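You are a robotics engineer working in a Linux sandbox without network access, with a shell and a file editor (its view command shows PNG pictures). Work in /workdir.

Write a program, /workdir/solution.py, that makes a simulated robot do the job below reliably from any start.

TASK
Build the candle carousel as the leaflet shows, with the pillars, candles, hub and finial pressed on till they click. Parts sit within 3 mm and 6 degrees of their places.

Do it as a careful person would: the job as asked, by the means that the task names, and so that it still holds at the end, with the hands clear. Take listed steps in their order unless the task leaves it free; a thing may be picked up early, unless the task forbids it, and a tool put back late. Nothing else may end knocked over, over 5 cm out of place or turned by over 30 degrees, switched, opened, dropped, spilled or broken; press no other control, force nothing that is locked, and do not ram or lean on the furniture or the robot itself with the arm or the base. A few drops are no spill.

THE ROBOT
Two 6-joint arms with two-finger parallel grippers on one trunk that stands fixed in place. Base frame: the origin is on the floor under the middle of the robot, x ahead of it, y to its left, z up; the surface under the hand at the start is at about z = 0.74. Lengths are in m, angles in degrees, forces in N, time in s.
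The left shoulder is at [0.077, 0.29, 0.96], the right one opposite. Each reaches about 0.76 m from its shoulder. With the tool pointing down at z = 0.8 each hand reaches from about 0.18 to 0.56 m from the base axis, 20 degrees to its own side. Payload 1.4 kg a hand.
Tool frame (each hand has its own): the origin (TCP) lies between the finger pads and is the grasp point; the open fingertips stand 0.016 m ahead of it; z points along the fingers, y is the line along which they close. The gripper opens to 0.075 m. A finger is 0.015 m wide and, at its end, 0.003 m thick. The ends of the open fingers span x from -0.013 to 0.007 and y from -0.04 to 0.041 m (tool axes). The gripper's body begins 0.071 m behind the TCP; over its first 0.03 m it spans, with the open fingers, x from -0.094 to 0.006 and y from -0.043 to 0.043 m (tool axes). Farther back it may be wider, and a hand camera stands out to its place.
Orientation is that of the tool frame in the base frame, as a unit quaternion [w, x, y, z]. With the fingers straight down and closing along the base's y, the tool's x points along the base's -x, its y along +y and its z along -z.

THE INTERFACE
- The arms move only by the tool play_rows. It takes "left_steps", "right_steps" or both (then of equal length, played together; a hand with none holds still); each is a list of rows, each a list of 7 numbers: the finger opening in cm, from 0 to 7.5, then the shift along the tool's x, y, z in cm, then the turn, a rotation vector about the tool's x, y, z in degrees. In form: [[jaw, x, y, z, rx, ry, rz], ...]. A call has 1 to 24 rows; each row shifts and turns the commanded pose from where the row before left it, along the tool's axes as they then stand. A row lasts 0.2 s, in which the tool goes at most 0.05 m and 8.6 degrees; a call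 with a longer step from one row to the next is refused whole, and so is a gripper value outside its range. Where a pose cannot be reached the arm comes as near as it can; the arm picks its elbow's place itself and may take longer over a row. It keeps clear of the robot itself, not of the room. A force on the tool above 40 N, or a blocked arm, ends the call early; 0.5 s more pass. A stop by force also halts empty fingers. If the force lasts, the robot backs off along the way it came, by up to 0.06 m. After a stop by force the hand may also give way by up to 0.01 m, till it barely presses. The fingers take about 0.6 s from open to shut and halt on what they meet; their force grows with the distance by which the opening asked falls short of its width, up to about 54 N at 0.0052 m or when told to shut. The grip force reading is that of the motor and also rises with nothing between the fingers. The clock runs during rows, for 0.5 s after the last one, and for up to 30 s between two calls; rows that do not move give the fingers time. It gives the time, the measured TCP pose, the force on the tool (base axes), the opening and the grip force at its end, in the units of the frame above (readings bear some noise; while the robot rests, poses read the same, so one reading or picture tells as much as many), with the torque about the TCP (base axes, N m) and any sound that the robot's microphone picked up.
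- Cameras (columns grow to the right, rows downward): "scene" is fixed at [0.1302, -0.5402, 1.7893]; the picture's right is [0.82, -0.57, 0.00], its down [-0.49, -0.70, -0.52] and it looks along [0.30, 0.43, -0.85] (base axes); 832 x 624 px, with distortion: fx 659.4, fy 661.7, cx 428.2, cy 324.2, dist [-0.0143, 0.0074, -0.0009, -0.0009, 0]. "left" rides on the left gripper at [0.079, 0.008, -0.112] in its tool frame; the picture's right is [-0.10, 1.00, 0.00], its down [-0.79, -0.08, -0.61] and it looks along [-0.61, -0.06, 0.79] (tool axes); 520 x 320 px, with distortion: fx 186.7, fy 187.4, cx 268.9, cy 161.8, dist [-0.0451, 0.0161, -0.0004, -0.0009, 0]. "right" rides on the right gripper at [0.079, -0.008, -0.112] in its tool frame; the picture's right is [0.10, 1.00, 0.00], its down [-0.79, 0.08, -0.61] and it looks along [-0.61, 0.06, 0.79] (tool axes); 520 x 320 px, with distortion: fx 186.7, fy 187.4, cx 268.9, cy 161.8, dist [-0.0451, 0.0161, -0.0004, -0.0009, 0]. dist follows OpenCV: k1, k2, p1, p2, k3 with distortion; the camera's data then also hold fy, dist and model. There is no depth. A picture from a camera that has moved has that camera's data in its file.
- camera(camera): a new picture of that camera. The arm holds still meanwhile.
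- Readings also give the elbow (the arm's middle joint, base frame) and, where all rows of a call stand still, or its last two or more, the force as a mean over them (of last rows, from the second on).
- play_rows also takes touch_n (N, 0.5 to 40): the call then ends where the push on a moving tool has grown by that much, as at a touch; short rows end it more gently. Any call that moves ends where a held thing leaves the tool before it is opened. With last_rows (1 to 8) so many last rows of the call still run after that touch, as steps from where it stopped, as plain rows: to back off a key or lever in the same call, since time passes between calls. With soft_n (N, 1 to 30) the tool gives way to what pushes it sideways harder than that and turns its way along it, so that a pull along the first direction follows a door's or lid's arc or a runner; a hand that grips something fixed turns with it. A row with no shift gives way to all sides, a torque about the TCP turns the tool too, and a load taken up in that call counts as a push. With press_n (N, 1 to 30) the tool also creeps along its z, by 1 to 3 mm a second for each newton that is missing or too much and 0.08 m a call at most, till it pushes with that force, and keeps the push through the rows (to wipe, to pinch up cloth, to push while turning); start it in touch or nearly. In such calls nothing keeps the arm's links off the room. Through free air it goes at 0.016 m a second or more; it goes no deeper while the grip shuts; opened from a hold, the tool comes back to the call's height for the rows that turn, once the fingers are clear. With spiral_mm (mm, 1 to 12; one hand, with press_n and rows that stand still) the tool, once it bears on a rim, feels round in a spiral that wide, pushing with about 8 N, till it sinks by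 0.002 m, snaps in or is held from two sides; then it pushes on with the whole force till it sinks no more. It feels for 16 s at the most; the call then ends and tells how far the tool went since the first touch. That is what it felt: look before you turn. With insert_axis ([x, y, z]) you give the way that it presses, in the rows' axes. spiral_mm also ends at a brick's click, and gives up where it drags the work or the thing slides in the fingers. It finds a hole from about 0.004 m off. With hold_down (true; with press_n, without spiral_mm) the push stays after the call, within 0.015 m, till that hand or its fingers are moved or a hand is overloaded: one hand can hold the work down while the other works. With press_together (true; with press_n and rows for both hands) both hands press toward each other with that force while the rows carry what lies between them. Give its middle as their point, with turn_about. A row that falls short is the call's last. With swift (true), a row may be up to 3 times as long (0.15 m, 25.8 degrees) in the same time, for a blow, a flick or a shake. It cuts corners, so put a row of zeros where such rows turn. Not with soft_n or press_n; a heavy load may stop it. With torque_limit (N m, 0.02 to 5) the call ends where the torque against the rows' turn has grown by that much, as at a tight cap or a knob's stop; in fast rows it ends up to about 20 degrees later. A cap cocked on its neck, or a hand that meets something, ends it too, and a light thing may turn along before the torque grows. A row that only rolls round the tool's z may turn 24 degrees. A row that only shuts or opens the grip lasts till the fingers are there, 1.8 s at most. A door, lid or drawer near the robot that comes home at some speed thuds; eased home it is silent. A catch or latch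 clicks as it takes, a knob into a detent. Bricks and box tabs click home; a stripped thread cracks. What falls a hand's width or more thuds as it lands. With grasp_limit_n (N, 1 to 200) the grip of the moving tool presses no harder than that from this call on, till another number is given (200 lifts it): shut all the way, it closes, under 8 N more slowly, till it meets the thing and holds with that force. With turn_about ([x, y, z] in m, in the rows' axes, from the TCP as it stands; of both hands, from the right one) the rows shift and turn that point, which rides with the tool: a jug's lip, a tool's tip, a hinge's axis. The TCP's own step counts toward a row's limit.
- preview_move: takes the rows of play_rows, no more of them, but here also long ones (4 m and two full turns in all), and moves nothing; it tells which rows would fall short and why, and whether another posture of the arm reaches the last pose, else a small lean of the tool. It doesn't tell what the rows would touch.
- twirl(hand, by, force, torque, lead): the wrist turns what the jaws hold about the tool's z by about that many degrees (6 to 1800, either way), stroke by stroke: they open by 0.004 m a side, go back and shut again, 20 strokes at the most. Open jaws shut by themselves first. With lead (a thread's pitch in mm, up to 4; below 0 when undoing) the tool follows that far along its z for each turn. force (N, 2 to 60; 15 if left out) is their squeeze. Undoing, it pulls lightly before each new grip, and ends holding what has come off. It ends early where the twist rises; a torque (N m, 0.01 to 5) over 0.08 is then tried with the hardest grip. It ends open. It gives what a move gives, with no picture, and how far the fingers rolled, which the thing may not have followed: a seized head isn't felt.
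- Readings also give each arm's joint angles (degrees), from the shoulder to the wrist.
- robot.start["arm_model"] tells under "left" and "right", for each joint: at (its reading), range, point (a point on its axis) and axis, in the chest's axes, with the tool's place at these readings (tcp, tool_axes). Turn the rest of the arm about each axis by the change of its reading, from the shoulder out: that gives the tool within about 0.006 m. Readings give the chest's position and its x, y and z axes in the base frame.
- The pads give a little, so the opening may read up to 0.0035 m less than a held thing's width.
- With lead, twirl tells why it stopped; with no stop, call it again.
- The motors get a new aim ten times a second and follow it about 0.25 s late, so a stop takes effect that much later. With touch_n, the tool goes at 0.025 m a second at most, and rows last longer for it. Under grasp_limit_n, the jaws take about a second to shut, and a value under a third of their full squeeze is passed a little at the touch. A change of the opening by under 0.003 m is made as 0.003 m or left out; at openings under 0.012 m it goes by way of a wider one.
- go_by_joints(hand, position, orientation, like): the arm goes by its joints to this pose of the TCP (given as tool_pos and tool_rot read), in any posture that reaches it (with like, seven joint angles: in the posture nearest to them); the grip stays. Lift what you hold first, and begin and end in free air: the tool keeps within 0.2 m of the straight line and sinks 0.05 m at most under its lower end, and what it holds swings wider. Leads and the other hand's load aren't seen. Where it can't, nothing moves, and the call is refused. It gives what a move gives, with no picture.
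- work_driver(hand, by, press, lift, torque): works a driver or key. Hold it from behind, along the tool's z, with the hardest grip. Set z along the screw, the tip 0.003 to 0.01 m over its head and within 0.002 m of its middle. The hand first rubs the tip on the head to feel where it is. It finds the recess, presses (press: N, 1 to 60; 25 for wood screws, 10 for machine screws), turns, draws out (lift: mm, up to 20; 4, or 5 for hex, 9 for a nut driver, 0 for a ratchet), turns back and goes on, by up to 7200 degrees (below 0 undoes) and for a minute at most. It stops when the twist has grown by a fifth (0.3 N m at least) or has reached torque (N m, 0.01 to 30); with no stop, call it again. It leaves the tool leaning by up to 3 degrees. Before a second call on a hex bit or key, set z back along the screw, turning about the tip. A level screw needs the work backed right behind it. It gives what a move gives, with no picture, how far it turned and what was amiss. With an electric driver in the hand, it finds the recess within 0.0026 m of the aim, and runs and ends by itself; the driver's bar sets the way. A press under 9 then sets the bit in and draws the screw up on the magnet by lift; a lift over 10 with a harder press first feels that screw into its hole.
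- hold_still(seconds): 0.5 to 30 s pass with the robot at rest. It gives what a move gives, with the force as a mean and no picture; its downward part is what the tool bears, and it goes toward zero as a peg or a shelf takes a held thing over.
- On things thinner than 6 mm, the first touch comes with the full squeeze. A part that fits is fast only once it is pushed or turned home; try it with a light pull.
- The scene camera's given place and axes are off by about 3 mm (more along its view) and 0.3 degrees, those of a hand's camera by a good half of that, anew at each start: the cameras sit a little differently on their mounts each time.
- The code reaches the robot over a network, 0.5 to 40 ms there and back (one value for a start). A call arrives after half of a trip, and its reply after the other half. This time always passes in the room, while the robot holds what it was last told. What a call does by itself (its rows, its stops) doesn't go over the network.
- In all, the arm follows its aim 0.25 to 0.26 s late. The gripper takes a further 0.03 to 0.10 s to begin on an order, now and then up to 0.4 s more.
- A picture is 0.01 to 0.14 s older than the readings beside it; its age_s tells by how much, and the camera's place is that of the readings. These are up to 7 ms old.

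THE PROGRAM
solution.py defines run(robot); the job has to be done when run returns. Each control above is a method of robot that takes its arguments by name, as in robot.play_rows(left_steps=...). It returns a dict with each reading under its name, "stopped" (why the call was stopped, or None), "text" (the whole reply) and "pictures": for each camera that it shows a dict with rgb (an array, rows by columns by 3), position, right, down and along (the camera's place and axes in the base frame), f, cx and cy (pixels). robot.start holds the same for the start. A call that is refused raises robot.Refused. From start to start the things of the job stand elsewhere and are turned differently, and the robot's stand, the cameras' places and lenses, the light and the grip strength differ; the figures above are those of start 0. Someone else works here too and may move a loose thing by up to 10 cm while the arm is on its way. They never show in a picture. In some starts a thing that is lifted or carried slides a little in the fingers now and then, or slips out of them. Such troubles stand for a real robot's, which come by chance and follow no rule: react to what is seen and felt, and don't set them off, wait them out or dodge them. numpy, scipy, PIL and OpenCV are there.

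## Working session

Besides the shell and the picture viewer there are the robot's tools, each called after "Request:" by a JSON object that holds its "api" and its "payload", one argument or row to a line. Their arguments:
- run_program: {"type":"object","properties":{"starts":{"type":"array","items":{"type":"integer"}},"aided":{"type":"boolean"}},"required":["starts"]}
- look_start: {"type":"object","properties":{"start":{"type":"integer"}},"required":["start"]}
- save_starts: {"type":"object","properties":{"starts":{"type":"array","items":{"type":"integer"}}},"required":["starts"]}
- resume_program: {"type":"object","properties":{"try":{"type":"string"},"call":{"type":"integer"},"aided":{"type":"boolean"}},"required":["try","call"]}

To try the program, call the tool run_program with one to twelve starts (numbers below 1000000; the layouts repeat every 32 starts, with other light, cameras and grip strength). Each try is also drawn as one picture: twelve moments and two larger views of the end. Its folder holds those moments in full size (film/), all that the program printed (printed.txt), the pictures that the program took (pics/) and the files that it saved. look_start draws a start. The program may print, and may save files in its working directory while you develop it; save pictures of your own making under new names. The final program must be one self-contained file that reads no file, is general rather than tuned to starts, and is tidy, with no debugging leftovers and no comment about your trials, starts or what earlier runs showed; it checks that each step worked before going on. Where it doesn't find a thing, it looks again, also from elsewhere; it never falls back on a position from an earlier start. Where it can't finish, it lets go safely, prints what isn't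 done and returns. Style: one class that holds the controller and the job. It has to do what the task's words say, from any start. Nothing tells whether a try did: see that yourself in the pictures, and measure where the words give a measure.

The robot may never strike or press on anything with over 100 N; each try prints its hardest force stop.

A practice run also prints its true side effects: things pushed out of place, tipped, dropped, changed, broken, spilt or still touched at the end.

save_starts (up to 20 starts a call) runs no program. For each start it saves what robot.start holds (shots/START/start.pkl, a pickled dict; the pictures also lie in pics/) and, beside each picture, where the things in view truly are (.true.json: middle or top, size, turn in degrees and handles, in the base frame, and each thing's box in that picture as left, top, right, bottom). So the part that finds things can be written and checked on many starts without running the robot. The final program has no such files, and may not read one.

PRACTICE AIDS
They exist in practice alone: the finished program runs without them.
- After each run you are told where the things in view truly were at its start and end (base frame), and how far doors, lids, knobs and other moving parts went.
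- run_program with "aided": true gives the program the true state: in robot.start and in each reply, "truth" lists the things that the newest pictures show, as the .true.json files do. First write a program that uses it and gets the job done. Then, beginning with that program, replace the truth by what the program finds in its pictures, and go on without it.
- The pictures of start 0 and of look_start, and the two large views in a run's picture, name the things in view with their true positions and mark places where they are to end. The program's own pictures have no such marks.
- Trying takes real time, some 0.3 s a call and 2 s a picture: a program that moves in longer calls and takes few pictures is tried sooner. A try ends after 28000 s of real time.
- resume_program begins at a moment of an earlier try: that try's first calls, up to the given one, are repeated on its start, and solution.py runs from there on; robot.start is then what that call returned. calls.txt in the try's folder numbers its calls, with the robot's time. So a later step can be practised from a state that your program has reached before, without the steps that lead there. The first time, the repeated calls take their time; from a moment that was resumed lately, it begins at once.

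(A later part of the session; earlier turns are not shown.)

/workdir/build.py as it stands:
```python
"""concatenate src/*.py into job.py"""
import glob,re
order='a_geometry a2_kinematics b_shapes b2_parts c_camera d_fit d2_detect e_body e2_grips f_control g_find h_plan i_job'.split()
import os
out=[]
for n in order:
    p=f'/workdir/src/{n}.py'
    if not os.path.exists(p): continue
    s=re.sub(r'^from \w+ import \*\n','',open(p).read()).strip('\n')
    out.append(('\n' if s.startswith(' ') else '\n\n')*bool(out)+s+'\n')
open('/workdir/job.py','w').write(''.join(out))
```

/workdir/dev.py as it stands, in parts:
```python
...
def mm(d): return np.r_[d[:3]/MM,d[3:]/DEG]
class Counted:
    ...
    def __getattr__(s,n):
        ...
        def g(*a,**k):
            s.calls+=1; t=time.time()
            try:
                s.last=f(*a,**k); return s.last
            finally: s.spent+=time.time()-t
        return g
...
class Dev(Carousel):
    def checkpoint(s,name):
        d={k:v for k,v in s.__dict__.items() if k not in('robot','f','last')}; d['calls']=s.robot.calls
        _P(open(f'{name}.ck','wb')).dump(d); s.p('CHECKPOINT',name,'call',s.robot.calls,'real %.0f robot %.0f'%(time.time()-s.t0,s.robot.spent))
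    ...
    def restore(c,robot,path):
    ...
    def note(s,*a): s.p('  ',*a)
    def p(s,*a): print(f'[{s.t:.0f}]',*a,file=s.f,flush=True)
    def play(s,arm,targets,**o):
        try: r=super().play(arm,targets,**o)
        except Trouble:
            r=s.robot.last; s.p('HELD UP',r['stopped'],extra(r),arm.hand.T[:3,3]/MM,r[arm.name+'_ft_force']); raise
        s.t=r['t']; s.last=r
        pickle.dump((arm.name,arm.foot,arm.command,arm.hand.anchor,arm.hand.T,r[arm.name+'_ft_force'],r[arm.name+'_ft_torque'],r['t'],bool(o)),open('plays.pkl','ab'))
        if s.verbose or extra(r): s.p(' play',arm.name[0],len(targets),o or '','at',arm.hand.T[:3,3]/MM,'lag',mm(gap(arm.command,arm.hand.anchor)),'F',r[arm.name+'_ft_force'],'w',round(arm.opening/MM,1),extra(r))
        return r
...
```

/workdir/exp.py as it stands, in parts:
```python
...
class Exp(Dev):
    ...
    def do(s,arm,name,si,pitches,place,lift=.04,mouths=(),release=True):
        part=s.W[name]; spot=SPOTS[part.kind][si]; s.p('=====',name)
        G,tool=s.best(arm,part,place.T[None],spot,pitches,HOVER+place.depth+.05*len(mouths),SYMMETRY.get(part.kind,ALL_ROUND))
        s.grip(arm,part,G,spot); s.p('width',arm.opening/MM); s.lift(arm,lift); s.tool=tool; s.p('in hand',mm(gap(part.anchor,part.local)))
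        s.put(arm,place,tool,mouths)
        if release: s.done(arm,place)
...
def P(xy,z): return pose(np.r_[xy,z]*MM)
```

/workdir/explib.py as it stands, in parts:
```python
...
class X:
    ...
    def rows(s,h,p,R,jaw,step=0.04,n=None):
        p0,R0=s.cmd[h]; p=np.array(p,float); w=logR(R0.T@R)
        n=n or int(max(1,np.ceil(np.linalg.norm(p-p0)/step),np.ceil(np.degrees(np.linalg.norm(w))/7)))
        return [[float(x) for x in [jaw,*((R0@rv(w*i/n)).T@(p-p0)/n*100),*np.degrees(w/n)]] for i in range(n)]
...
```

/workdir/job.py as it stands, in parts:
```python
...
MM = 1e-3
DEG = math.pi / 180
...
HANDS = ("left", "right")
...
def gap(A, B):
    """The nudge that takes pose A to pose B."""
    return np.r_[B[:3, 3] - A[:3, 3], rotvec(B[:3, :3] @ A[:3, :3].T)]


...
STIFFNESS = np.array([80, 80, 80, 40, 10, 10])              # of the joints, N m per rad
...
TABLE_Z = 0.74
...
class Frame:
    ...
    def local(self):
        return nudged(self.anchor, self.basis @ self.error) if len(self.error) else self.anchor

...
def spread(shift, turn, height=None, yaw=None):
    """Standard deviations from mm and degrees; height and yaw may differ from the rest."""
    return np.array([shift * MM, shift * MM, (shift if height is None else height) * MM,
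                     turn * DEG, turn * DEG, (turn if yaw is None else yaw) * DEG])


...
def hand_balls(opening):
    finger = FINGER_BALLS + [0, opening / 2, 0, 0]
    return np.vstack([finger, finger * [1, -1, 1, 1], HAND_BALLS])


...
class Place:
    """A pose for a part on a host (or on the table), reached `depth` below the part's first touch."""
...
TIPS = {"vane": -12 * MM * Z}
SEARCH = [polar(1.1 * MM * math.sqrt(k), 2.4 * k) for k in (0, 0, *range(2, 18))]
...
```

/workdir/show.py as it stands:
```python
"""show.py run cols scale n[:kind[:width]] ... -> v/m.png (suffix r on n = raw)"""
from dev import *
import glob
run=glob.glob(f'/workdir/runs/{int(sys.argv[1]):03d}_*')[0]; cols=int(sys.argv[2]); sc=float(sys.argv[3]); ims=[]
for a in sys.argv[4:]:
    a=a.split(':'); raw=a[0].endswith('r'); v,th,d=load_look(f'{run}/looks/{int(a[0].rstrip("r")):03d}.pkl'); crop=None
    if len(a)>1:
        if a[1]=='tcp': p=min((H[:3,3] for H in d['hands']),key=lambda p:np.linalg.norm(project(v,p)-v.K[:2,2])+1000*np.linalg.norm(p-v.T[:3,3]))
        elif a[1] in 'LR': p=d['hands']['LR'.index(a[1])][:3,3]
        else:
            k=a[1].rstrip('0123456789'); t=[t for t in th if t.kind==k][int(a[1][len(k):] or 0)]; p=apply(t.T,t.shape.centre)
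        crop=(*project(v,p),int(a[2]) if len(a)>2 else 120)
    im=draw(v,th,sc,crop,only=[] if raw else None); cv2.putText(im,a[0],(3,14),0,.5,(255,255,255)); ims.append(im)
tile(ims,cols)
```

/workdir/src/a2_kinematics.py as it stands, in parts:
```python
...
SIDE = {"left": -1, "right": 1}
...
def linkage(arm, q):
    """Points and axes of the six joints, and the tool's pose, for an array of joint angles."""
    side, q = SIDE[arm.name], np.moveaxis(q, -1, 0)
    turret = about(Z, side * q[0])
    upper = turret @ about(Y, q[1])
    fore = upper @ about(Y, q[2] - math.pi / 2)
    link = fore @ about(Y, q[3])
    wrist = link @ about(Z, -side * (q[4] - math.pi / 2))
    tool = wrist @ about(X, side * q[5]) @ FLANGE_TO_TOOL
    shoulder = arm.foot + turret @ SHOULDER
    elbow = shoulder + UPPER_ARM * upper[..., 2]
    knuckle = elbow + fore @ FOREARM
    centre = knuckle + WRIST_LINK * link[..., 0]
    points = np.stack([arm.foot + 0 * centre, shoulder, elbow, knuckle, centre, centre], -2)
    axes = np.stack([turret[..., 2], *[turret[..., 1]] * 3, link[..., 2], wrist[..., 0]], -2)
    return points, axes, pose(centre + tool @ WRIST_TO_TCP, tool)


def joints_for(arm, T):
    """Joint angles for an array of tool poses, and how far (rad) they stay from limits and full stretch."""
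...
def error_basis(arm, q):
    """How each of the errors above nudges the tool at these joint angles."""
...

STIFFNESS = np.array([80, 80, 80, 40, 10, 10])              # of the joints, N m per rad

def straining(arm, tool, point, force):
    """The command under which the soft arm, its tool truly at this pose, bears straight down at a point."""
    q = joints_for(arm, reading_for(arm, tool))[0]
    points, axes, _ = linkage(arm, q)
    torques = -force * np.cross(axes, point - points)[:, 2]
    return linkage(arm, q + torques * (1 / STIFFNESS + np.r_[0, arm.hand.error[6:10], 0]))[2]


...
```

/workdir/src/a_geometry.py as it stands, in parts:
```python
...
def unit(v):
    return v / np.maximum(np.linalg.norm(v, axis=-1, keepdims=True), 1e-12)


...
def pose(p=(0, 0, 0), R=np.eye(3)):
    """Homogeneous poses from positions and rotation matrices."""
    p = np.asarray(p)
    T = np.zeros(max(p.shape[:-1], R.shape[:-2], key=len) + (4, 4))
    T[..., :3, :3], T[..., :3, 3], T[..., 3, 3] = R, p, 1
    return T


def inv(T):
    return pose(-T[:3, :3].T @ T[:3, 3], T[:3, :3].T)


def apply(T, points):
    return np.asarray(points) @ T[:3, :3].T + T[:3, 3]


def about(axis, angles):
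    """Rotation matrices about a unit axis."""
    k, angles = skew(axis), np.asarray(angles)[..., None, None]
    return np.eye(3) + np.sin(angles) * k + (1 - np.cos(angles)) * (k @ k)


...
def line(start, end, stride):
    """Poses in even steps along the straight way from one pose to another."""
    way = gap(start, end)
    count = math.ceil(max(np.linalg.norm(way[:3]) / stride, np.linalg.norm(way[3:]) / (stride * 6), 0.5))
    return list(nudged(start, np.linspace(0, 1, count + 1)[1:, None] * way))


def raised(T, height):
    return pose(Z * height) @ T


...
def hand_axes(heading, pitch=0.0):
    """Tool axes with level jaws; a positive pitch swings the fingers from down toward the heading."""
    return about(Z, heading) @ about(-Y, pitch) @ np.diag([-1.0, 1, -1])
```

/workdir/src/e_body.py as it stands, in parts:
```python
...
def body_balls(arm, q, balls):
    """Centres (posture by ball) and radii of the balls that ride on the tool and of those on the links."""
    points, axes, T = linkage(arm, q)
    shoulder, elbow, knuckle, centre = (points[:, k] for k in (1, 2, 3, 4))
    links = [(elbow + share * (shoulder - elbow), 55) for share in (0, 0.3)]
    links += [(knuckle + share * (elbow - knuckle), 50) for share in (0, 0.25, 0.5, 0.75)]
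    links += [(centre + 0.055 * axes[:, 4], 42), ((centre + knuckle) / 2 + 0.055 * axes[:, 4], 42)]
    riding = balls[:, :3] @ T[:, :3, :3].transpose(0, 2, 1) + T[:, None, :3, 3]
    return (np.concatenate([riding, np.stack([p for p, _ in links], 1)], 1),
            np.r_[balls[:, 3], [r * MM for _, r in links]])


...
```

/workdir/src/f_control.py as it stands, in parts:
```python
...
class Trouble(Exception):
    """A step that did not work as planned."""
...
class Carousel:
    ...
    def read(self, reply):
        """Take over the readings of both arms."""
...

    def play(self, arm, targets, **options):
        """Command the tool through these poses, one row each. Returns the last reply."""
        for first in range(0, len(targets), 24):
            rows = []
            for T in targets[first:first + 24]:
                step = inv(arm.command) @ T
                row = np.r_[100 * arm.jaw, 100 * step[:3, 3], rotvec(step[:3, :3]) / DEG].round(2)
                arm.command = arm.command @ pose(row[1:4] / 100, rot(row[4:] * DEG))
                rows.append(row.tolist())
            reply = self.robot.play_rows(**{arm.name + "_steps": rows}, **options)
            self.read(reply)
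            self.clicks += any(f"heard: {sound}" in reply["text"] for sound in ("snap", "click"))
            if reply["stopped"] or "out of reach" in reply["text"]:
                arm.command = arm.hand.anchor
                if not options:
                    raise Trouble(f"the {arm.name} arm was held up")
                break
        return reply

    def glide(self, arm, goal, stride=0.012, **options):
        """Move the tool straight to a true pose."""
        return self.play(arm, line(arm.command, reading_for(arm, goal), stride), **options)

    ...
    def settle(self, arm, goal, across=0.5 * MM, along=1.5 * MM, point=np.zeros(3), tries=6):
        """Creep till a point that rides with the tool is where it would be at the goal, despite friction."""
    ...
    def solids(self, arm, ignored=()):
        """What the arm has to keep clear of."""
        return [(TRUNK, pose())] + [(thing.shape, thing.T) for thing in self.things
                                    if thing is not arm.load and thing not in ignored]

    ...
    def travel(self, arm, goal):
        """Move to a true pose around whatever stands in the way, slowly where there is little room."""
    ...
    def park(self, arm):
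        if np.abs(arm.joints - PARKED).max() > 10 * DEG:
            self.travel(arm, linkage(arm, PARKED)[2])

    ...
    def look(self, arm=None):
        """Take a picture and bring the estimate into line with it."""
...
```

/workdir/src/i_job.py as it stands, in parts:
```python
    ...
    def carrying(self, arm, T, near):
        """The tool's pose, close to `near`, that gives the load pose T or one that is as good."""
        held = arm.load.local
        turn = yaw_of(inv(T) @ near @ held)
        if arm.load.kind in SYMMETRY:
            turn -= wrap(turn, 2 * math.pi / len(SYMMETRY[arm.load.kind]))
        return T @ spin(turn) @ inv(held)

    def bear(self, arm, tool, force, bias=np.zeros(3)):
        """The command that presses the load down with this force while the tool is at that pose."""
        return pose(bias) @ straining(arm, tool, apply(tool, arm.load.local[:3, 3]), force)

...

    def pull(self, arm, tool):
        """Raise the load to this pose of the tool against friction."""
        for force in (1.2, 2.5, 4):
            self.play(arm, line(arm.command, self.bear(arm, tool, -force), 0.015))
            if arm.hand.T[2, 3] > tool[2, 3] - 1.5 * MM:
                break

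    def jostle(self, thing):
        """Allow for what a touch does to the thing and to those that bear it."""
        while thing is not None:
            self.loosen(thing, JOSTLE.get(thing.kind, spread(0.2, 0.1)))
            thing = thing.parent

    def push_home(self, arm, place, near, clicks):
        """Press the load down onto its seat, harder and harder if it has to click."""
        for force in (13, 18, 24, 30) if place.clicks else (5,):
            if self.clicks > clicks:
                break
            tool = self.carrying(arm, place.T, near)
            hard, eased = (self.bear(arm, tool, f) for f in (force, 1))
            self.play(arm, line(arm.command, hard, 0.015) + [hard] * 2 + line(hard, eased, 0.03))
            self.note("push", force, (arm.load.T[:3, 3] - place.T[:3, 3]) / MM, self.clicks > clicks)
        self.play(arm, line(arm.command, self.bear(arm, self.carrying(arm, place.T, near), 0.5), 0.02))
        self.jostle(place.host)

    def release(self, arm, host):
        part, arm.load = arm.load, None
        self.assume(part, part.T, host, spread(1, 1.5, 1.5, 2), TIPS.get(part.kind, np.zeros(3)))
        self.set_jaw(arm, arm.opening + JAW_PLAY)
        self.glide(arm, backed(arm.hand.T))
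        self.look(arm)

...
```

```bash
cd /workdir && cat runs/025_start0/log.txt | cut -c1-170
```

```text
[220] ['base', 'rack', 'pillar0', 'candle0', 'pillar1', 'candle1', 'pillar2', 'candle2', 'tree0', 'tree1', 'tree2', 'yoke', 'tray', 'vane4', 'hub', 'finial', 'turntable',
[220] ===== yoke
[220] best [inf 2.3 2.2 2.1] [inf inf inf 0.3] 50
[225] LOOK 50 right moved [-0.1  0.8  0.7  0.  -0.1  0.2] 0.79s 
[227] LOOK 51 right moved [-0.   0.2  0.1  0.   0.1  0. ] 0.51s 
[233] width 25.4
[235] LOOK 52 right moved [-0.  0. -0.  0. -0. -0.] 0.62s yoke 0.66/371
[235] in hand [ 0.5  0.1 -1.6  3.2  0.5  2.7]
[239] LOOK 53 right moved [ 0.8 -1.3 -1.1 -0.4  0.2 -0.3] 1.08s yoke 0.64/322
[241] LOOK 54 right moved [-0.6  1.   1.1  0.2 -0.1  0.3] 0.90s yoke 0.64/332
[244]    dab 0 [0. 0.] [ -1.8   0.6 -22.6] bias [1.1 1.3]
[246] LOOK 55 right moved [ 0.6 -0.   0.1 -0.  -0.1  0. ] 0.81s pill 0.48/81 yoke 0.64/325 turn 0.36/74
[248]    dab 0 [0. 0.] [ -0.6   0.5 -10.8] bias [0.8 0.5]
[250]  play r 4  at [503.2  97.3 912.6] lag [ 3.8  3.   6.7  1.  -1.3  0.5] F [8.8, 6.3, 1.6] w 25.2 heard: pop, pop, pop
[250]    push 5 [ 1.3  2.2 -0. ] False
[252]  play r 1  at [503.4  96.3 912. ] lag [ 2.7  1.5  2.8  0.7 -0.7  0.4] F [0.6, -0.3, 0.6] w 39.2 heard: snap, snap, snap
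[253] LOOK 56 right moved [-0.2  0.6  0.2  0.1  0.1  0.2] 1.26s turn 0.51/83
[253] FINAL yoke [-1.5  1.4 -0.7] tilt 0.4 yaw -0.1
[253] CHECKPOINT yoke call 193 real 22 robot 20
[253] ===== hub
[253] best [0.3 0.3 0.3 0.3 0.3] [inf inf inf inf 0.1] 50
[257] LOOK 57 right moved [-0.1 -0.6  0.   0.1  0.2 -0.1] 0.82s tree 0.39/90 tree 0.33/23 yoke 0.52/57 vane 0.35/37 hub 0.55/123 turn 0.53/81
[259] LOOK 58 right moved [ 0.5 -0.1 -0.1 -0.1  0.  -0. ] 0.83s pill 0.38/34 tree 0.36/85 hub 0.36/117 turn 0.41/117
[266] width 54.699999999999996
[267] LOOK 59 right moved [-1.6  1.1 -0.4  0.  -0.1  0.2] 1.19s pill 0.38/23 pill 0.51/19 tree 0.48/46 hub 0.82/157
[267] in hand [ 1.3 -0.  -0.   0.1  3.5 -0.2]
[271] LOOK 60 right moved [-0.   1.   0.8  0.   0.1  0.2] 0.83s pill 0.35/29 yoke 0.48/262 hub 0.80/94 turn 0.16/45
[272] LOOK 61 right moved [ 1.  -0.3 -0.1 -0.  -0.1 -0.1] 0.91s pill 0.25/25 hub 0.79/93 turn 0.24/45
[276]    dab 0 [0. 0.] [ 4.1  0.7 -2.3] bias [-0.3  0.2]
[280]  play r 11  at [497.2  95.3 962.5] lag [16.  11.6 41.   5.  -5.9 -0.2] F [0.7, 0.1, 6.7] w 54.7 heard: pop, pop
[280]    dab 1 [0. 0.] [ 3.8  1.8 -2.4] bias [-1.9 -0.1]
[282]  play r 4  at [495.3  95.  969.7] lag [-0.2 -0.3 -7.4 -0.5  0.5 -0.1] F [3.3, 3.7, -1.0] w 54.7 heard: snap, snap
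[284]  play r 11  at [496.2  94.2 962.7] lag [16.5 12.7 41.1  5.  -6.  -0.3] F [3.3, 3.6, 5.8] w 54.7 heard: pop, pop
[284]    dab 2 [ 0.1 -1.5] [ 2.8  0.8 -2.1] bias [-3.4 -0.8]
[286] LOOK 62 right moved [ 0.1  0.   0.4  0.  -0.  -0. ] 0.83s pill 0.28/23 hub 0.78/92
[290]  play r 9  at [500.  100.2 962.7] lag [14.  13.5 41.3  4.8 -5.7  0.1] F [-7.4, -7.4, 4.5] w 54.7 heard: pop
[290]    dab 3 [1.2 1.5] [ 4.7  7.1 -2.3] bias [-0.1  1.4]
[294]    dab 4 [-2.2 -0.4] [ 2.9  2.5 -2.3] bias [-1.6 -0.8]
[298]    dab 5 [ 2.1 -1.3] [ 3.6  0.9 -2.3] bias [-3.6 -1.9]
[301] LOOK 63 right moved [ 0.1  0.1 -0.8  0.1 -0.1 -0. ] 0.89s base 0.27/16 pill 0.20/26 hub 0.79/90
[305]    dab 6 [-0.7  2.6] [ 4.1  7.1 -3.4] bias [0.  3.2]
[309]    dab 7 [-1.3 -2.6] [ 3.3  2.4 -2.6] bias [-1.9  1.4]
[314]    dab 8 [2.9 1.1] [ 3.2  4.8 -2.6] bias [-3.8 -0.6]
[316] LOOK 64 right moved [-0.4  0.5 -0.7 -0.   0.   0.1] 0.83s base 0.34/22 pill 0.16/22 hub 0.74/75
[322]    dab 9 [-3.1  1.3] [ 4.2  3.5 -3.5] bias [ 1.9 -1.3]
[327]    dab 10 [ 1.5 -3.2] [ 5.8 -1.1 -3.2] bias [-1.  -2.2]
[331]    dab 11 [1.1 3.5] [ 4.   3.3 -3. ] bias [-2.7 -3. ]
[333] LOOK 65 right moved [ 0.1  0.5 -0.3  0.   0.1  0. ] 0.79s base 0.32/16 pill 0.22/26 hub 0.76/78
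[338]    dab 12 [-3.3 -1.9] [ 2.9  3.  -3.3] bias [-0.7  0.9]
[343]    dab 13 [ 3.9 -0.8] [ 5.6  2.4 -3.2] bias [-3.1 -1.1]
[347]    dab 14 [-2.4  3.4] [ -3.4   0.5 -12.2] bias [-3.8 -2.4]
[350] LOOK 66 right moved [-0.2  0.7  0.   0.1 -0.1  0.1] 0.75s base 0.49/51 pill 0.18/18 hub 0.52/111
[350] FINAL hub [-0.5  0.4  7.1] tilt 0.1 yaw 149.4
[350] CHECKPOINT hub call 263 real 88 robot 81
```

```bash
cd /workdir
cat > solution.py <<'E'
import sys; sys.path.insert(0,'/workdir')
from exp import *
def run(robot):
    s=Exp.restore(robot,'/workdir/runs/016_start0/cal.ck'); s.verbose=False; out=[]; rng=np.random.default_rng(0)
    tip=np.array([-.001,0,.016])
    for arm,spots in ((s.R,[((.53,-.22),45,40,0),((.53,-.22),110,25,0),((.5,-.25),-20,30,0),((.40,-.45),50,15,-20)]),(s.L,[((.33,.12),-20,20,0),((.56,.24),-80,30,0),((.33,.12),40,20,15)])):
        arm.jaw=0
        for xy,hd,pt,roll in spots:
            R=hand_axes(hd*DEG,pt*DEG)@about(X,roll*DEG); tool=pose(np.r_[xy,TABLE_Z]-R@tip,R); point=apply(tool,tip)
            room=s.room(arm,joints_for(arm,raised(tool,.012)[None])[0],hand_balls(0),s.solids(arm))[0]; sl=joints_for(arm,tool)[1]
            s.p('spot',xy,hd,room/MM,sl/DEG)
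            if room<.004 or sl<3*DEG: continue
            s.travel(arm,raised(tool,.03)); s.look(arm); s.glide(arm,raised(tool,.003),.008); s.look(arm)
            u=unit((point-arm.foot)*[1,1,0]); v=np.cross(Z,u)
            for f,a,b,see in ((2,0,0,1),(6,0,0,1),(12,0,0,1),(12,3,0,0),(12,-3,0,1),(12,0,12,1),(12,0,-12,1),(6,0,0,0),(2,0,0,1)):
                try: r=s.play(arm,line(arm.command,pose((a*u+b*v)*MM)@straining(arm,tool,point,f),.01))
                except Trouble: break
                T=arm.hand.T; seen=None
                if see:
                    st,cv=s.state.copy(),s.covariance.copy(); rows=arm.hand.rows[-6:]; s.covariance[rows,rows]+=spread(4,1.)**2
                    s.look(arm); seen=arm.hand.T; s.state[:]=st; s.covariance=cv
                out.append(dict(name=arm.name,foot=arm.foot,cmd=arm.command,rd=arm.hand.anchor,T=T,seen=seen,F=r[arm.name+'_ft_force'],M=r[arm.name+'_ft_torque'],f=f,a=a,b=b,sag=arm.hand.error[6:10].copy()))
            s.glide(arm,raised(tool,.03))
        s.park(arm)
    pickle.dump(out,open('press.pkl','wb'))
E
python3 mock.py runs/016_start0/cal.ck 2>&1 | tail -5; cut -c1-150 /tmp/mock/log.txt | grep spot
```

```text
mock ok 52 68.60000000000001 18.68104577064514
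[43] spot (0.53, -0.22) 45 5.5817203055198545 41.05629525282635
[17] spot (0.53, -0.22) 110 10.493364424235516 11.79370184347349
[31] spot (0.5, -0.25) -20 -14.708390736986654 42.37628225074719
[31] spot (0.4, -0.45) 50 10.375933736442942 24.958883310051053
[48] spot (0.33, 0.12) -20 3.7677216047572255 41.93765600555888
[48] spot (0.56, 0.24) -80 10.198671757862241 20.07687905108809
[64] spot (0.33, 0.12) 40 2.855974609221102 34.04020290085619
```

```bash
cd /workdir && sed -i 's/if room<.004/if room<.0025/; s/((.5,-.25),-20,30,0)/((.53,-.22),-10,35,0)/' solution.py && python3 mock.py runs/016_start0/cal.ck 2>&1 | tail -5; cut -c1-150 /tmp/mock/log.txt | grep spot
```

```text
mock ok 76 96.80000000000001 30.82055401802063
[43] spot (0.53, -0.22) 45 5.5817203055198545 41.05629525282635
[17] spot (0.53, -0.22) 110 10.493364424235516 11.79370184347349
[31] spot (0.53, -0.22) -10 -18.67370949551852 40.99324188295958
[31] spot (0.4, -0.45) 50 10.375933736442942 24.958883310051053
[48] spot (0.33, 0.12) -20 3.7677216047572255 41.93765600555888
[63] spot (0.56, 0.24) -80 10.198671757862241 20.07687905108809
[77] spot (0.33, 0.12) 40 2.855974609221102 34.04020290085619
```

Request:
{"api": "resume_program", "payload": {
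  "try": "016_start0",
  "call": 20,
  "aided": true
}}

```text
start 0: the program ran to its end; ended at 176 s after 128 calls; force stops 0; side effects: none; picture: runs/026_start0/film.png
truly, at the start (base frame, m): carousel base middle [0.504, 0.101, 0.756], turned -93.0 degrees; turntable middle [0.311, -0.35, 0.83], turned -70.0 degrees; fir tree middle [0.485, -0.121, 0.771], turned -172.0 degrees; fir tree middle [0.272, 0.006, 0.771], turned 43.0 degrees; fir tree middle [0.299, -0.045, 0.771], turned -175.0 degrees; three-armed yoke middle [0.622, -0.37, 0.752], turned -167.0 degrees; vane middle [0.405, 0.566, 0.747], turned 64.0 degrees; vane middle [0.381, 0.321, 0.752], turned 61.0 degrees; vane middle [0.593, 0.293, 0.747], turned 10.0 degrees; vane middle [0.642, 0.541, 0.747], turned -177.0 degrees; vane middle [0.54, 0.39, 0.767], turned 0.0 degrees; vane middle [0.705, 0.375, 0.747], turned -95.0 degrees; pillar middle [0.428, -0.088, 0.825], turned -92.0 degrees; candle middle [0.373, -0.086, 0.783], turned -92.0 degrees; pillar middle [0.426, -0.14, 0.825], turned -92.0 degrees; candle middle [0.371, -0.138, 0.783], turned -92.0 degrees
truly, at the end (base frame, m): carousel base middle [0.504, 0.101, 0.756], turned -93.0 degrees; turntable middle [0.311, -0.35, 0.83], turned -70.0 degrees; fir tree middle [0.485, -0.121, 0.771], turned -172.0 degrees; fir tree middle [0.272, 0.006, 0.771], turned 43.0 degrees; fir tree middle [0.299, -0.045, 0.771], turned -175.0 degrees; three-armed yoke middle [0.622, -0.37, 0.752], turned -167.0 degrees; vane middle [0.405, 0.566, 0.747], turned 64.0 degrees; vane middle [0.381, 0.321, 0.752], turned 61.0 degrees; vane middle [0.593, 0.293, 0.747], turned 10.0 degrees; vane middle [0.642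, 0.541, 0.747], turned -177.0 degrees; vane middle [0.54, 0.39, 0.767], turned 0.0 degrees; vane middle [0.705, 0.375, 0.747], turned -95.0 degrees; pillar middle [0.428, -0.088, 0.825], turned -92.0 degrees; candle middle [0.373, -0.086, 0.783], turned -92.0 degrees; pillar middle [0.426, -0.14, 0.825], turned -92.0 degrees; candle middle [0.371, -0.138, 0.783], turned -92.0 degrees
```

```bash
cd /workdir && grep -v LOOK runs/026_start0/log.txt | cut -c1-150 | head -20; cat > t_k.py <<'E'
from dev import *
from types import SimpleNamespace as NS
from scipy.optimize import least_squares
D=pickle.load(open('runs/026_start0/press.pkl','rb')); tip=np.array([-.001,0,.016])
np.set_printoptions(precision=2)
for d in D:
    arm=NS(name=d['name'],foot=d['foot']); q=joints_for(arm,d['rd'])[0]; d['lag']=joints_for(arm,d['cmd'])[0]-q
    p,a,T=linkage(arm,q); d['J']=np.cross(a,apply(T,tip)-p); d['J6']=np.c_[np.cross(a,T[:3,3]-p),a]
def force(d,K):
    W=1/(np.array([.3,.3,.3,.4,.4,.4])*DEG); A=d['J']/K[:,None]
    F=np.linalg.lstsq(np.vstack([A*W[:,None],np.eye(3)/8]),np.r_[d['lag']*W,0,0,0],rcond=None)[0]; return F,(A@F-d['lag'])*W
def res(x):
    K=np.exp(x); out=[]
    for d in D:
        F,r=force(d,K); out+=list(r)+[(F[2]+d['F'][2])/1.5]
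    return np.array(out)
x=least_squares(res,np.log(STIFFNESS*1.),loss='soft_l1').x; K=np.exp(x); print('K',K,res(x).std(),res(np.log(STIFFNESS*1.)).std())
for d in D[:27:2]: print(d['f'],d['a'],d['b'],d['lag']/DEG,force(d,K)[0],d['F'])
for name in HANDS:
    A=[];B=[]
    for d in D:
        if d['seen'] is None or d['name']!=name: continue
        tau=d['J']@force(d,K)[0]; w=np.r_[[1/MM]*3,[3/DEG]*3]
        A.append((-d['J6']*tau[:,None]).T*w[:,None]*DEG); B.append(gap(d['T'],d['seen'])*w)
    A=np.vstack(A);B=np.concatenate(B); s=np.linalg.lstsq(A,B,rcond=None)[0]; print(name,'hidden deg/Nm',s,'res',(A@s-B).std(),B.std(),'filter',[d['sag'] for d in D if d['name']==name][-1]/DEG)
E
python3 t_k.py
```

```text
[43] spot (0.53, -0.22) 45 5.5817203055198545 41.05629525282635
[65] spot (0.53, -0.22) 110 10.493364424235516 11.79370184347349
[85] spot (0.53, -0.22) -10 -18.63035787150459 40.99324188295958
[85] spot (0.4, -0.45) 50 10.375933736442942 24.958883310051053
[108] spot (0.33, 0.12) -20 3.8363478002481357 41.93765600555888
[130] spot (0.56, 0.24) -80 10.198671757862241 20.07687905108809
[150] spot (0.33, 0.12) 40 2.9380824203375515 34.04020290085619
K [116.74  84.54  93.78   8.81   3.18  12.28] 0.9704549752482541 1.3234045436655109
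2 0 0 [ 0.2   1.28  0.09 -0.17 -0.47  0.03] [ 1.79  1.53 -4.74] [-1.9, -0.3, 3.3]
12 0 0 [ 1.39  4.08  1.67  2.28 -0.43  0.2 ] [  3.91   5.93 -15.5 ] [-6.2, -3.7, 14.6]
12 -3 0 [ 1.46  3.87  1.71  3.19 -0.16  0.13] [  3.22   5.62 -14.61] [-1.7, -4.8, 14.3]
12 0 -12 [ 0.46  3.99  1.28  3.25  1.16 -0.24] [  2.43   5.73 -13.1 ] [-4.1, -2.1, 11.7]
2 0 0 [ 0.61  1.04  0.17  0.07  0.72 -0.19] [ 1.45  1.8  -4.21] [-3.7, -2.0, 3.7]
6 0 0 [ 0.07  2.3   0.77 -0.57 -0.72 -0.32] [-0.71  0.99 -6.76] [-10.5, -0.7, 8.2]
12 3 0 [ 0.59  4.46  1.27 -1.04 -0.62 -0.18] [ -1.56   2.5  -12.87] [-2.8, -2.2, 12.9]
12 0 12 [ 1.85  4.23  1.88 -1.09 -0.98  0.01] [ -1.52   2.58 -13.58] [-3.0, -5.4, 12.7]
6 0 0 [ 0.54  1.68  1.78 -1.48  0.66  0.26] [-0.38  1.61 -6.77] [-3.7, -1.6, 6.5]
2 0 0 [-0.    0.71  0.18 -0.59 -0.04 -0.01] [-0.45  0.39 -2.33] [-2.1, 1.4, 3.6]
12 0 0 [-0.03  2.93  1.96 -2.96 -0.59 -0.63] [ -2.35   1.89 -11.48] [2.1, -2.2, 12.9]
12 -3 0 [ 0.09  3.14  1.9  -2.4  -0.46 -0.66] [ -2.57   2.12 -11.79] [5.4, -3.3, 13.1]
12 0 -12 [-0.71  3.38  1.11 -2.3   1.23 -0.83] [ -2.11   2.63 -11.04] [0.1, 3.4, 11.5]
2 0 0 [ 0.23  0.44  0.61 -1.11  0.81  0.09] [-0.13  0.57 -2.46] [-6.2, 2.9, 3.6]
left hidden deg/Nm [ 0.09  0.02  0.03  0.69  3.06 -1.02] res 0.610692101610925 1.0247007472861986 filter [ 0.1  -0.04  0.31  1.64]
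right hidden deg/Nm [ 0.03  0.01  0.02  0.47 -2.97  0.87] res 0.5287375103455255 0.7136129184857707 filter [0.07 0.11 0.52 2.48]
```

```bash
cd /workdir && cat >> t_k.py <<'E'
for K4 in (5,8,10,13,16,20,30,40):
    print(K4,[round(float(np.sqrt((res(np.log([80,80,80,K4,K5,10]))**2).mean())),2) for K5 in (3,5,10,20)], end=' ')
    e=np.array([force(d,np.array([80,80,80,K4,10,10.]))[0]+d['F'] for d in D]); print('force misfit',np.sqrt((e**2).mean(0)))
K=np.array([80,80,80,10,10,10.]); r=np.array([force(d,K)[1] for d in D]); print(r.std(0))
for d in D[9:54:3]: 
    tau=-d['J6']@np.r_[d['F'],d['M']]; print(d['f'],d['lag']/DEG,'tau read',tau,'K lag',K*d['lag'])
E
python3 t_k.py | tail -24
```

```text
5 [1.02, 1.01, 1.04, 1.19] force misfit [3.67 1.95 1.56]
8 [1.02, 1.01, 1.04, 1.19] force misfit [3.66 1.95 1.56]
10 [1.02, 1.01, 1.04, 1.19] force misfit [3.67 1.94 1.59]
13 [1.04, 1.03, 1.06, 1.21] force misfit [3.69 1.95 1.65]
16 [1.06, 1.05, 1.08, 1.23] force misfit [3.73 1.96 1.73]
20 [1.1, 1.09, 1.12, 1.26] force misfit [3.79 1.97 1.85]
30 [1.21, 1.21, 1.23, 1.36] force misfit [3.91 2.01 2.08]
40 [1.31, 1.3, 1.33, 1.45] force misfit [3.96 2.03 2.21]
[1.59 0.66 1.25 0.25 0.7  1.05]
2 [-0.13  0.92  0.13 -0.29 -0.3  -0.17] tau read [-0.29  1.93  1.17  0.22 -0.16  0.1 ] K lag [-0.19  1.29  0.18 -0.05 -0.05 -0.03]
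12 [ 0.59  4.46  1.27 -1.04 -0.62 -0.18] tau read [ 0.75  5.45  2.   -0.96  0.01 -0.05] K lag [ 0.82  6.22  1.78 -0.18 -0.11 -0.03]
12 [-0.03  3.94  2.22 -1.33  0.76 -0.13] tau read [-0.61  3.87  0.86 -1.38 -0.42 -0.18] K lag [-0.05  5.5   3.09 -0.23  0.13 -0.02]
2 [-0.    0.71  0.18 -0.59 -0.04 -0.01] tau read [-0.16  0.88 -0.28 -0.8  -0.02 -0.16] K lag [-0.    1.    0.25 -0.1  -0.01 -0.  ]
12 [ 0.04  3.2   1.27 -2.89 -0.46 -0.7 ] tau read [ 0.22  3.5   0.76 -1.45  0.03 -0.24] K lag [ 0.05  4.47  1.77 -0.5  -0.08 -0.12]
12 [-0.71  3.38  1.11 -2.3   1.23 -0.83] tau read [-1.18  3.83  1.07 -1.34 -0.62 -0.26] K lag [-0.99  4.72  1.55 -0.4   0.21 -0.14]
2 [-0.12  0.89 -0.01  0.04 -0.19 -0.1 ] tau read [ 0.02  1.01 -0.19 -0.42  0.03 -0.04] K lag [-0.16  1.24 -0.01  0.01 -0.03 -0.02]
12 [-0.15  3.05  1.59 -0.36 -0.52 -0.13] tau read [ 0.07  4.26  1.38 -0.36 -0.04 -0.  ] K lag [-0.2   4.25  2.22 -0.06 -0.09 -0.02]
12 [ 0.8   3.16  1.17  0.88 -2.06  1.21] tau read [-0.8   3.56  1.14 -0.27 -0.48 -0.19] K lag [ 1.12  4.42  1.63  0.15 -0.36  0.21]
2 [-0.16  1.17 -0.26  0.3   0.39 -0.24] tau read [ 0.17  1.69  0.79 -0.04  0.17  0.02] K lag [-0.22  1.63 -0.36  0.05  0.07 -0.04]
12 [-0.08  4.74  1.34 -0.12  4.09 -0.21] tau read [ 0.31  5.3   1.75 -0.87  0.62  0.14] K lag [-0.12  6.62  1.87 -0.02  0.71 -0.04]
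12 [ 0.77  4.21  2.61 -0.71  3.54  0.13] tau read [-1.19  7.    3.94  0.55  0.24 -0.15] K lag [ 1.07  5.88  3.64 -0.12  0.62  0.02]
2 [ 0.05  1.07  0.09  0.27 -0.32  0.44] tau read [-0.45  0.57 -0.69 -0.46 -0.17 -0.04] K lag [ 0.07  1.5   0.13  0.05 -0.06  0.08]
12 [ 0.02  3.58  1.13  1.17 -0.94  0.22] tau read [-0.11  5.39  1.36 -0.09 -0.16 -0.04] K lag [ 0.03  4.99  1.58  0.2  -0.16  0.04]
12 [ 0.77  3.37  1.02  2.11 -3.    0.55] tau read [-0.77  4.72  1.56  0.12 -0.59 -0.08] K lag [ 1.08  4.7   1.43  0.37 -0.52  0.1 ]
```

```bash
cd /workdir && python3 - <<'E'
s=open('src/a2_kinematics.py').read()
s=s.replace("axes = np.stack([turret[..., 2], *[turret[..., 1]] * 3, link[..., 2], wrist[..., 0]], -2)","axes = np.stack([side * turret[..., 2], *[turret[..., 1]] * 3, -side * link[..., 2], side * wrist[..., 0]], -2)")
open('src/a2_kinematics.py','w').write(s)
s=open('src/e_body.py').read()
s=s.replace("    links += [(centre + 0.055 * axes[:, 4], 42), ((centre + knuckle) / 2 + 0.055 * axes[:, 4], 42)]","    motor = -0.055 * SIDE[arm.name] * axes[:, 4]\n    links += [(centre + motor, 42), ((centre + knuckle) / 2 + motor, 42)]")
open('src/e_body.py','w').write(s)
s=open('dev.py').read()
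s=s.replace("        return s\n    verbose","""        if int(os.path.basename(os.path.dirname(path))[:3])<27:
            for a in s.arms:
                for j in ((0,5) if a.name=='left' else (4,)):
                    k=a.hand.rows[j]; s.state[k]*=-1; s.covariance[k]*=-1; s.covariance[:,k]*=-1
                a.hand.basis=error_basis(a,a.joints)
        return s\n    verbose""")
open('dev.py','w').write(s)
E
python3 build.py; python3 t_k.py | grep -v '^[0-9]* -\?[0-9]* -\?[0-9]* \[' | head -14
```

```text
K [111.57  84.16  92.37   7.16  14.31   8.04] 0.8550278503907 1.2213478477340893
left hidden deg/Nm [0.15 0.02 0.04 0.71 0.38 1.69] res 0.5709297709019753 1.0247007472861986 filter [ 0.1  -0.04  0.31  1.64]
right hidden deg/Nm [0.03 0.01 0.02 0.58 0.65 0.85] res 0.4888815678074322 0.7136129184857707 filter [0.07 0.11 0.52 2.48]
5 [1.05, 0.99, 0.9, 0.94] force misfit [3.67 1.68 1.57]
8 [1.05, 0.99, 0.9, 0.94] force misfit [3.66 1.66 1.58]
10 [1.06, 1.0, 0.9, 0.94] force misfit [3.66 1.66 1.61]
13 [1.08, 1.02, 0.92, 0.96] force misfit [3.68 1.66 1.67]
16 [1.1, 1.04, 0.95, 0.99] force misfit [3.71 1.67 1.75]
20 [1.14, 1.09, 1.0, 1.03] force misfit [3.76 1.68 1.85]
30 [1.25, 1.2, 1.12, 1.15] force misfit [3.85 1.7  2.07]
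40 [1.34, 1.29, 1.22, 1.25] force misfit [3.88 1.71 2.19]
[1.16 0.7  1.21 0.28 0.51 0.76]
2 [-0.13  0.92  0.13 -0.29 -0.3  -0.17] tau read [-0.29  1.93  1.17  0.22  0.16  0.1 ] K lag [-0.19  1.29  0.18 -0.05 -0.05 -0.03]
12 [ 0.59  4.46  1.27 -1.04 -0.62 -0.18] tau read [ 0.75  5.45  2.   -0.96 -0.01 -0.05] K lag [ 0.82  6.22  1.78 -0.18 -0.11 -0.03]
```

```bash
cd /workdir
python3 - <<'E'
s=open('src/a2_kinematics.py').read()
s=s.replace("STIFFNESS = np.array([80, 80, 80, 40, 10, 10])              # of the joints, N m per rad","GIVE = np.array([0.75, 0.75, 0.75, 6.3, 6.3, 6.3]) * DEG     # of the soft joints, per N m")
s=s.replace("torques * (1 / STIFFNESS + np.r_[0, arm.hand.error[6:10], 0])","torques * GIVE")
open('src/a2_kinematics.py','w').write(s)
s=open('src/f_control.py').read()
s=s.replace('''            self.clicks += any(f"heard: {sound}" in reply["text"] for sound in ("snap", "click"))
''','''            heard = "".join(reply["text"].split("heard:")[1:])
            self.clicks += heard.count("snap") + heard.count("click") - heard.count("pop")
''')
s=s.replace('''    def play(self, arm, targets, **options):''','''    def play(self, arm, targets, pressing=False, **options):''')
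s=s.replace("if not options:","if not pressing:")
open('src/f_control.py','w').write(s)
s=open('src/i_job.py').read()
a=s.index('    def bear('); b=s.index('    def pull(')
s=s[:a]+'''    def bear(self, arm, tool, force):
        """The command that presses the load down with this force while the tool is at that pose."""
        return straining(arm, tool, apply(tool, arm.load.local[:3, 3]), force)

    def enter(self, arm, mouth, near):
        """Bring the load to the pose at which it first touches, and dab about there till it sinks in."""
        part, tip = arm.load, TIPS.get(arm.load.kind, np.zeros(3))
        for aim in SEARCH:
            self.glide(arm, self.carrying(arm, raised(mouth.T, 3 * MM), near), 0.006)
            self.look(arm)
            tool = pose(aim) @ self.carrying(arm, mouth.T, near)
            self.settle(arm, raised(tool, 3 * MM), 1 * MM, 4 * MM, apply(part.local, tip), 3)
            lag = pose(gap(arm.hand.anchor, arm.command)[:3] * (1, 1, 0))
            for force in (0.5, 3.5):
                self.play(arm, line(arm.command, lag @ self.bear(arm, raised(tool, -6.5 * MM), force), 0.005))
                miss = apply(part.T, tip) - apply(mouth.T, tip)
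                self.note("dab", force, aim[:2] / MM, miss / MM, "lag", lag[:2, 3] / MM)
                if miss[2] < -4.5 * MM:
                    return
            self.pull(arm, raised(tool, 5 * MM))
            self.jostle(mouth.host)
        raise Trouble(f"the {part.kind} would not go in")

'''+s[b:]
s=s.replace("for force in (1.2, 2.5, 4):","for force in (0.7, 1.5, 3):")
a=s.index('    def push_home('); b=s.index('    def release(')
s=s[:a]+'''    def push_home(self, arm, place, near, clicks):
        """Press the load down onto its seat, harder and harder if it has to click."""
        tool = self.carrying(arm, place.T, near)
        self.play(arm, line(arm.command, self.bear(arm, tool, 1.5), 0.005))
        self.note("home", (arm.load.T[:3, 3] - place.T[:3, 3]) / MM)
        for force in (6, 8, 10, 13, 18, 24) if place.clicks else (4,):
            if place.clicks and self.clicks > clicks:
                break
            ramp = [self.bear(arm, tool, f) for f in (*np.linspace(2, force, round(force / 1.5)), force, force)]
            ramp += [self.bear(arm, tool, f) for f in np.linspace(force, 1, round(force / 2.5) + 1)[1:]]
            self.play(arm, ramp, pressing=True)
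            self.note("push", force, (arm.load.T[:3, 3] - place.T[:3, 3]) / MM, self.clicks - clicks)
        self.play(arm, line(arm.command, self.bear(arm, arm.hand.T, 0.3), 0.02))
        self.jostle(place.host)

'''+s[b:]
open('src/i_job.py','w').write(s)
s=open('dev.py').read()
s=s.replace("'lag',mm(gap(arm.command,arm.hand.anchor)),'F',r[arm.name+'_ft_force'],","")
open('dev.py','w').write(s)
E
python3 build.py; cat > solution.py <<'E'
import sys; sys.path.insert(0,'/workdir')
from exp import *
def run(robot):
    s=Exp.restore(robot,'/workdir/runs/023_start0/candle0.ck')
    R,L=s.R,s.L; W=s.W; base=W['base']; tt=W['turntable']; s.verbose=False
    seat=Place(base,P((0,0),149),.0095)
    rod=Place(tt,inv(tt.T)@pose(apply(tt.T,.197*Z),seat.T[:3,:3]))
    s.do(R,'yoke',0,[20,30,40,50],seat,mouths=[rod]); s.checkpoint('yoke')
    s.do(R,'hub',0,[10,20,30,40,50],Place(tt,P((0,0),186),.011,True)); s.park(R); s.checkpoint('hub')
E
python3 mock.py runs/023_start0/candle0.ck 2>&1 | tail -5
```

```text
mock ok 35 68.9 5.040729761123657
```

Request:
{"api": "resume_program", "payload": {
  "try": "023_start0",
  "call": 166,
  "aided": true
}}

```text
start 0: the program ran to its end; ended at 343 s after 91 calls; force stops 0; side effects: none; picture: runs/027_start0/film.png
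truly, at the start (base frame, m): carousel base middle [0.504, 0.101, 0.756], turned -93.0 degrees; turntable middle [0.311, -0.35, 0.83], turned -70.0 degrees; fir tree middle [0.485, -0.121, 0.771], turned -172.0 degrees; fir tree middle [0.272, 0.006, 0.771], turned 43.0 degrees; fir tree middle [0.299, -0.045, 0.771], turned -175.0 degrees; three-armed yoke middle [0.622, -0.37, 0.752], turned -167.0 degrees; vane middle [0.405, 0.566, 0.747], turned 64.0 degrees; vane middle [0.381, 0.321, 0.752], turned 61.0 degrees; vane middle [0.593, 0.293, 0.747], turned 10.0 degrees; vane middle [0.642, 0.541, 0.747], turned -177.0 degrees; vane middle [0.54, 0.39, 0.767], turned 0.0 degrees; vane middle [0.705, 0.375, 0.747], turned -95.0 degrees; pillar middle [0.428, -0.088, 0.825], turned -92.0 degrees; candle middle [0.373, -0.086, 0.783], turned -92.0 degrees; pillar middle [0.426, -0.14, 0.825], turned -92.0 degrees; candle middle [0.371, -0.138, 0.783], turned -92.0 degrees
truly, at the end (base frame, m): carousel base middle [0.505, 0.101, 0.756], turned -92.0 degrees; turntable middle [0.504, 0.101, 0.845], turned 61.0 degrees; fir tree middle [0.475, 0.084, 0.801], turned 129.0 degrees; fir tree middle [0.272, 0.006, 0.771], turned 43.0 degrees; fir tree middle [0.299, -0.045, 0.771], turned -175.0 degrees; three-armed yoke middle [0.522, 0.1, 0.902], turned -92.0 degrees; vane middle [0.405, 0.566, 0.747], turned 64.0 degrees; vane middle [0.381, 0.321, 0.752], turned 61.0 degrees; vane middle [0.593, 0.293, 0.747], turned 10.0 degrees; vane middle [0.642, 0.541, 0.747], turned -177.0 degrees; vane middle [0.54, 0.39, 0.767], turned 0.0 degrees; vane middle [0.705, 0.375, 0.747], turned -95.0 degrees; pillar middle [0.577, 0.098, 0.824], turned -49.0 degrees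; candle middle [0.407, 0.105, 0.797], turned -78.0 degrees; pillar middle [0.47, 0.166, 0.824], turned -59.0 degrees; candle middle [0.369, -0.139, 0.783], turned -92.0 degrees
```

```bash
cd /workdir && cat runs/027_start0/log.txt | cut -c1-150
```

```text
[220] ===== yoke
[220] best [inf 2.3 2.2 2.1] [inf inf inf 0.3] 50
[225] LOOK 50 right moved [-0.2  1.   0.3  0.1 -0.   0.1] 0.62s 
[227] LOOK 51 right moved [-0.2  0.2  0.1 -0.   0.  -0. ] 0.58s 
[233] width 25.2
[235] LOOK 52 right moved [-0.  0. -0.  0. -0. -0.] 0.48s yoke 0.69/369
[235] in hand [ 0.6 -0.  -1.6  3.7  0.3  2.8]
[239] LOOK 53 right moved [ 0.7 -1.1 -0.8 -0.3  0.1 -0.2] 0.82s yoke 0.60/329
[241] LOOK 54 right moved [-0.8  1.4  0.6  0.2  0.1  0.1] 0.85s yoke 0.63/334 turn 0.54/76
[242]    dab 0.5 [0. 0.] [-1.5  0.6 -9.5] lag [-0.8  2.3]
[244] LOOK 55 right moved [-0.4  0.6  0.2 -0.1 -0.1  0.2] 0.94s pill 0.39/82 yoke 0.58/324 turn 0.36/73
[246]    dab 0.5 [0. 0.] [-1.4  1.5 -6.1] lag [-0.   0.2]
[247]    home [-0.3 -0.3 -1.4]
[249]    push 4 [-0.8  1.7 -1.3] 0
[252] LOOK 56 right moved [-0.1  0.3 -0.   0.   0.   0.1] 0.85s yoke 0.55/350
[252] FINAL yoke [-0.8  0.9 -1.8] tilt 0.4 yaw 0.0
[252] CHECKPOINT yoke call 193 real 21 robot 18
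[252] ===== hub
[252] best [0.3 0.3 0.3 0.3 0.3] [inf inf inf inf 0.1] 50
[256] LOOK 57 right moved [-1.   0.3  0.   0.1  0.1 -0. ] 0.99s tree 0.41/90 tree 0.26/24 yoke 0.54/54 vane 0.32/37
[258] LOOK 58 right moved [ 1.  -0.7 -0.1 -0.   0.1 -0. ] 0.88s pill 0.37/32 tree 0.32/83 hub 0.35/112 turn 0.47/114
[261] width 54.699999999999996
[263] LOOK 59 right moved [-0.1 -0.2 -0.4  0.  -0.  -0.1] 0.91s pill 0.35/23 hub 0.85/152
[263] in hand [ 1.4 -0.   0.1 -0.1  3.6  0.1]
[267] LOOK 60 right moved [-0.3  1.3  0.7 -0.1  0.   0.3] 0.87s pill 0.28/22 yoke 0.51/263 hub 0.78/90 turn 0.15/46
[268] LOOK 61 right moved [ 1.2 -0.5  0.3  0.1 -0.1 -0.1] 0.76s pill 0.16/21 yoke 0.50/278 hub 0.77/100
[272]    dab 0.5 [0. 0.] [ 1.8  1.4 -0.6] lag [1.3 1. ]
[274]    dab 3.5 [0. 0.] [ 1.9  1.3 -1.3] lag [1.3 1. ]
[276] LOOK 62 right moved [-0.2  0.1 -0.5 -0.   0.1  0. ] 0.85s pill 0.17/21 yoke 0.55/280 hub 0.75/91
[280]    dab 0.5 [0. 0.] [ 1.5  1.2 -0.9] lag [1.2 1.1]
[282]    dab 3.5 [0. 0.] [ 2.   0.6 -2.3] lag [1.2 1.1]
[284] LOOK 63 right moved [ 0.2  0.3  0.6  0.2 -0.1 -0. ] 0.82s pill 0.27/19 yoke 0.55/286 hub 0.75/87
[286]    dab 0.5 [ 0.1 -1.5] [ 1.7  0.  -1. ] lag [ 0.8 -0.8]
[288]    dab 3.5 [ 0.1 -1.5] [ 1.2 -0.8 -1.8] lag [ 0.8 -0.8]
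[291] LOOK 64 right moved [ 0.  -0.1 -0.3 -0.1  0.  -0. ] 0.73s pill 0.21/27 hub 0.76/84
[293]    dab 0.5 [1.2 1.5] [ 2.7  2.3 -1.2] lag [0.6 1.7]
[295]    dab 3.5 [1.2 1.5] [ 2.7  1.9 -2.1] lag [0.6 1.7]
[297] LOOK 65 right moved [-0.  -0.  -0.2 -0.   0.1  0. ] 0.82s pill 0.27/24 hub 0.75/89
[301]    dab 0.5 [-2.2 -0.4] [ 0.9  0.6 -1.6] lag [0.2 0.1]
[303]    dab 3.5 [-2.2 -0.4] [ 0.1  0.5 -2.3] lag [0.2 0.1]
[306] LOOK 66 right moved [-0.2  0.3  0.4  0.   0.   0.1] 1.03s pill 0.18/23 hub 0.77/94 turn 0.44/43
[309]    dab 0.5 [ 2.1 -1.3] [ 2.9 -0.2 -4.8] lag [0.  0.2]
[311]    home [1.8 1.1 2.8]
[313]    push 6 [2.2 1.5 2.4] 0
[316]    push 8 [2.2 0.1 2.3] 0
[319]    push 10 [1.5 1.6 2.7] 0
[323]    push 13 [1.5 1.9 1.6] 0
[328]    push 18 [0.7 1.5 1.4] 0
[334]  play r 28 {'pressing': True} at [497.3  95.1 954. ] w 54.5 heard: snap, pop, pop, pop | stops so far: 1 | stopped in row 24 (right hand): the a
[334]    push 24 [-1.1 -0.1 -1.1] -2
[334]  play r 1  at [496.7  95.8 953.4] w 54.5 stops so far: 1
[335]  play r 1  at [495.9  93.7 951.3] w 68.6 stops so far: 1
[337]  play r 4  at [472.3  72.1 969.1] w 68.6 stops so far: 1
[337] LOOK 67 right moved [ 0.1  0.5 -0.6  0.  -0.  -0. ] 0.83s yoke 0.55/315
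[337] FINAL hub [ 0.7 -0.6 -2.9] tilt 3.4 yaw 150.6
[343]  play r 26  at [ 260.5 -583.  1169.3] w 68.6 stops so far: 1
[343] CHECKPOINT hub call 257 real 88 robot 80
```

```bash
cd /workdir && python3 show.py 27 3 3.2 58:hub0:170 59:hub0:170 61:hub0:170 57:hub0:170 67:hub0:170 67r:hub0:170
```

```text
(no output)
```

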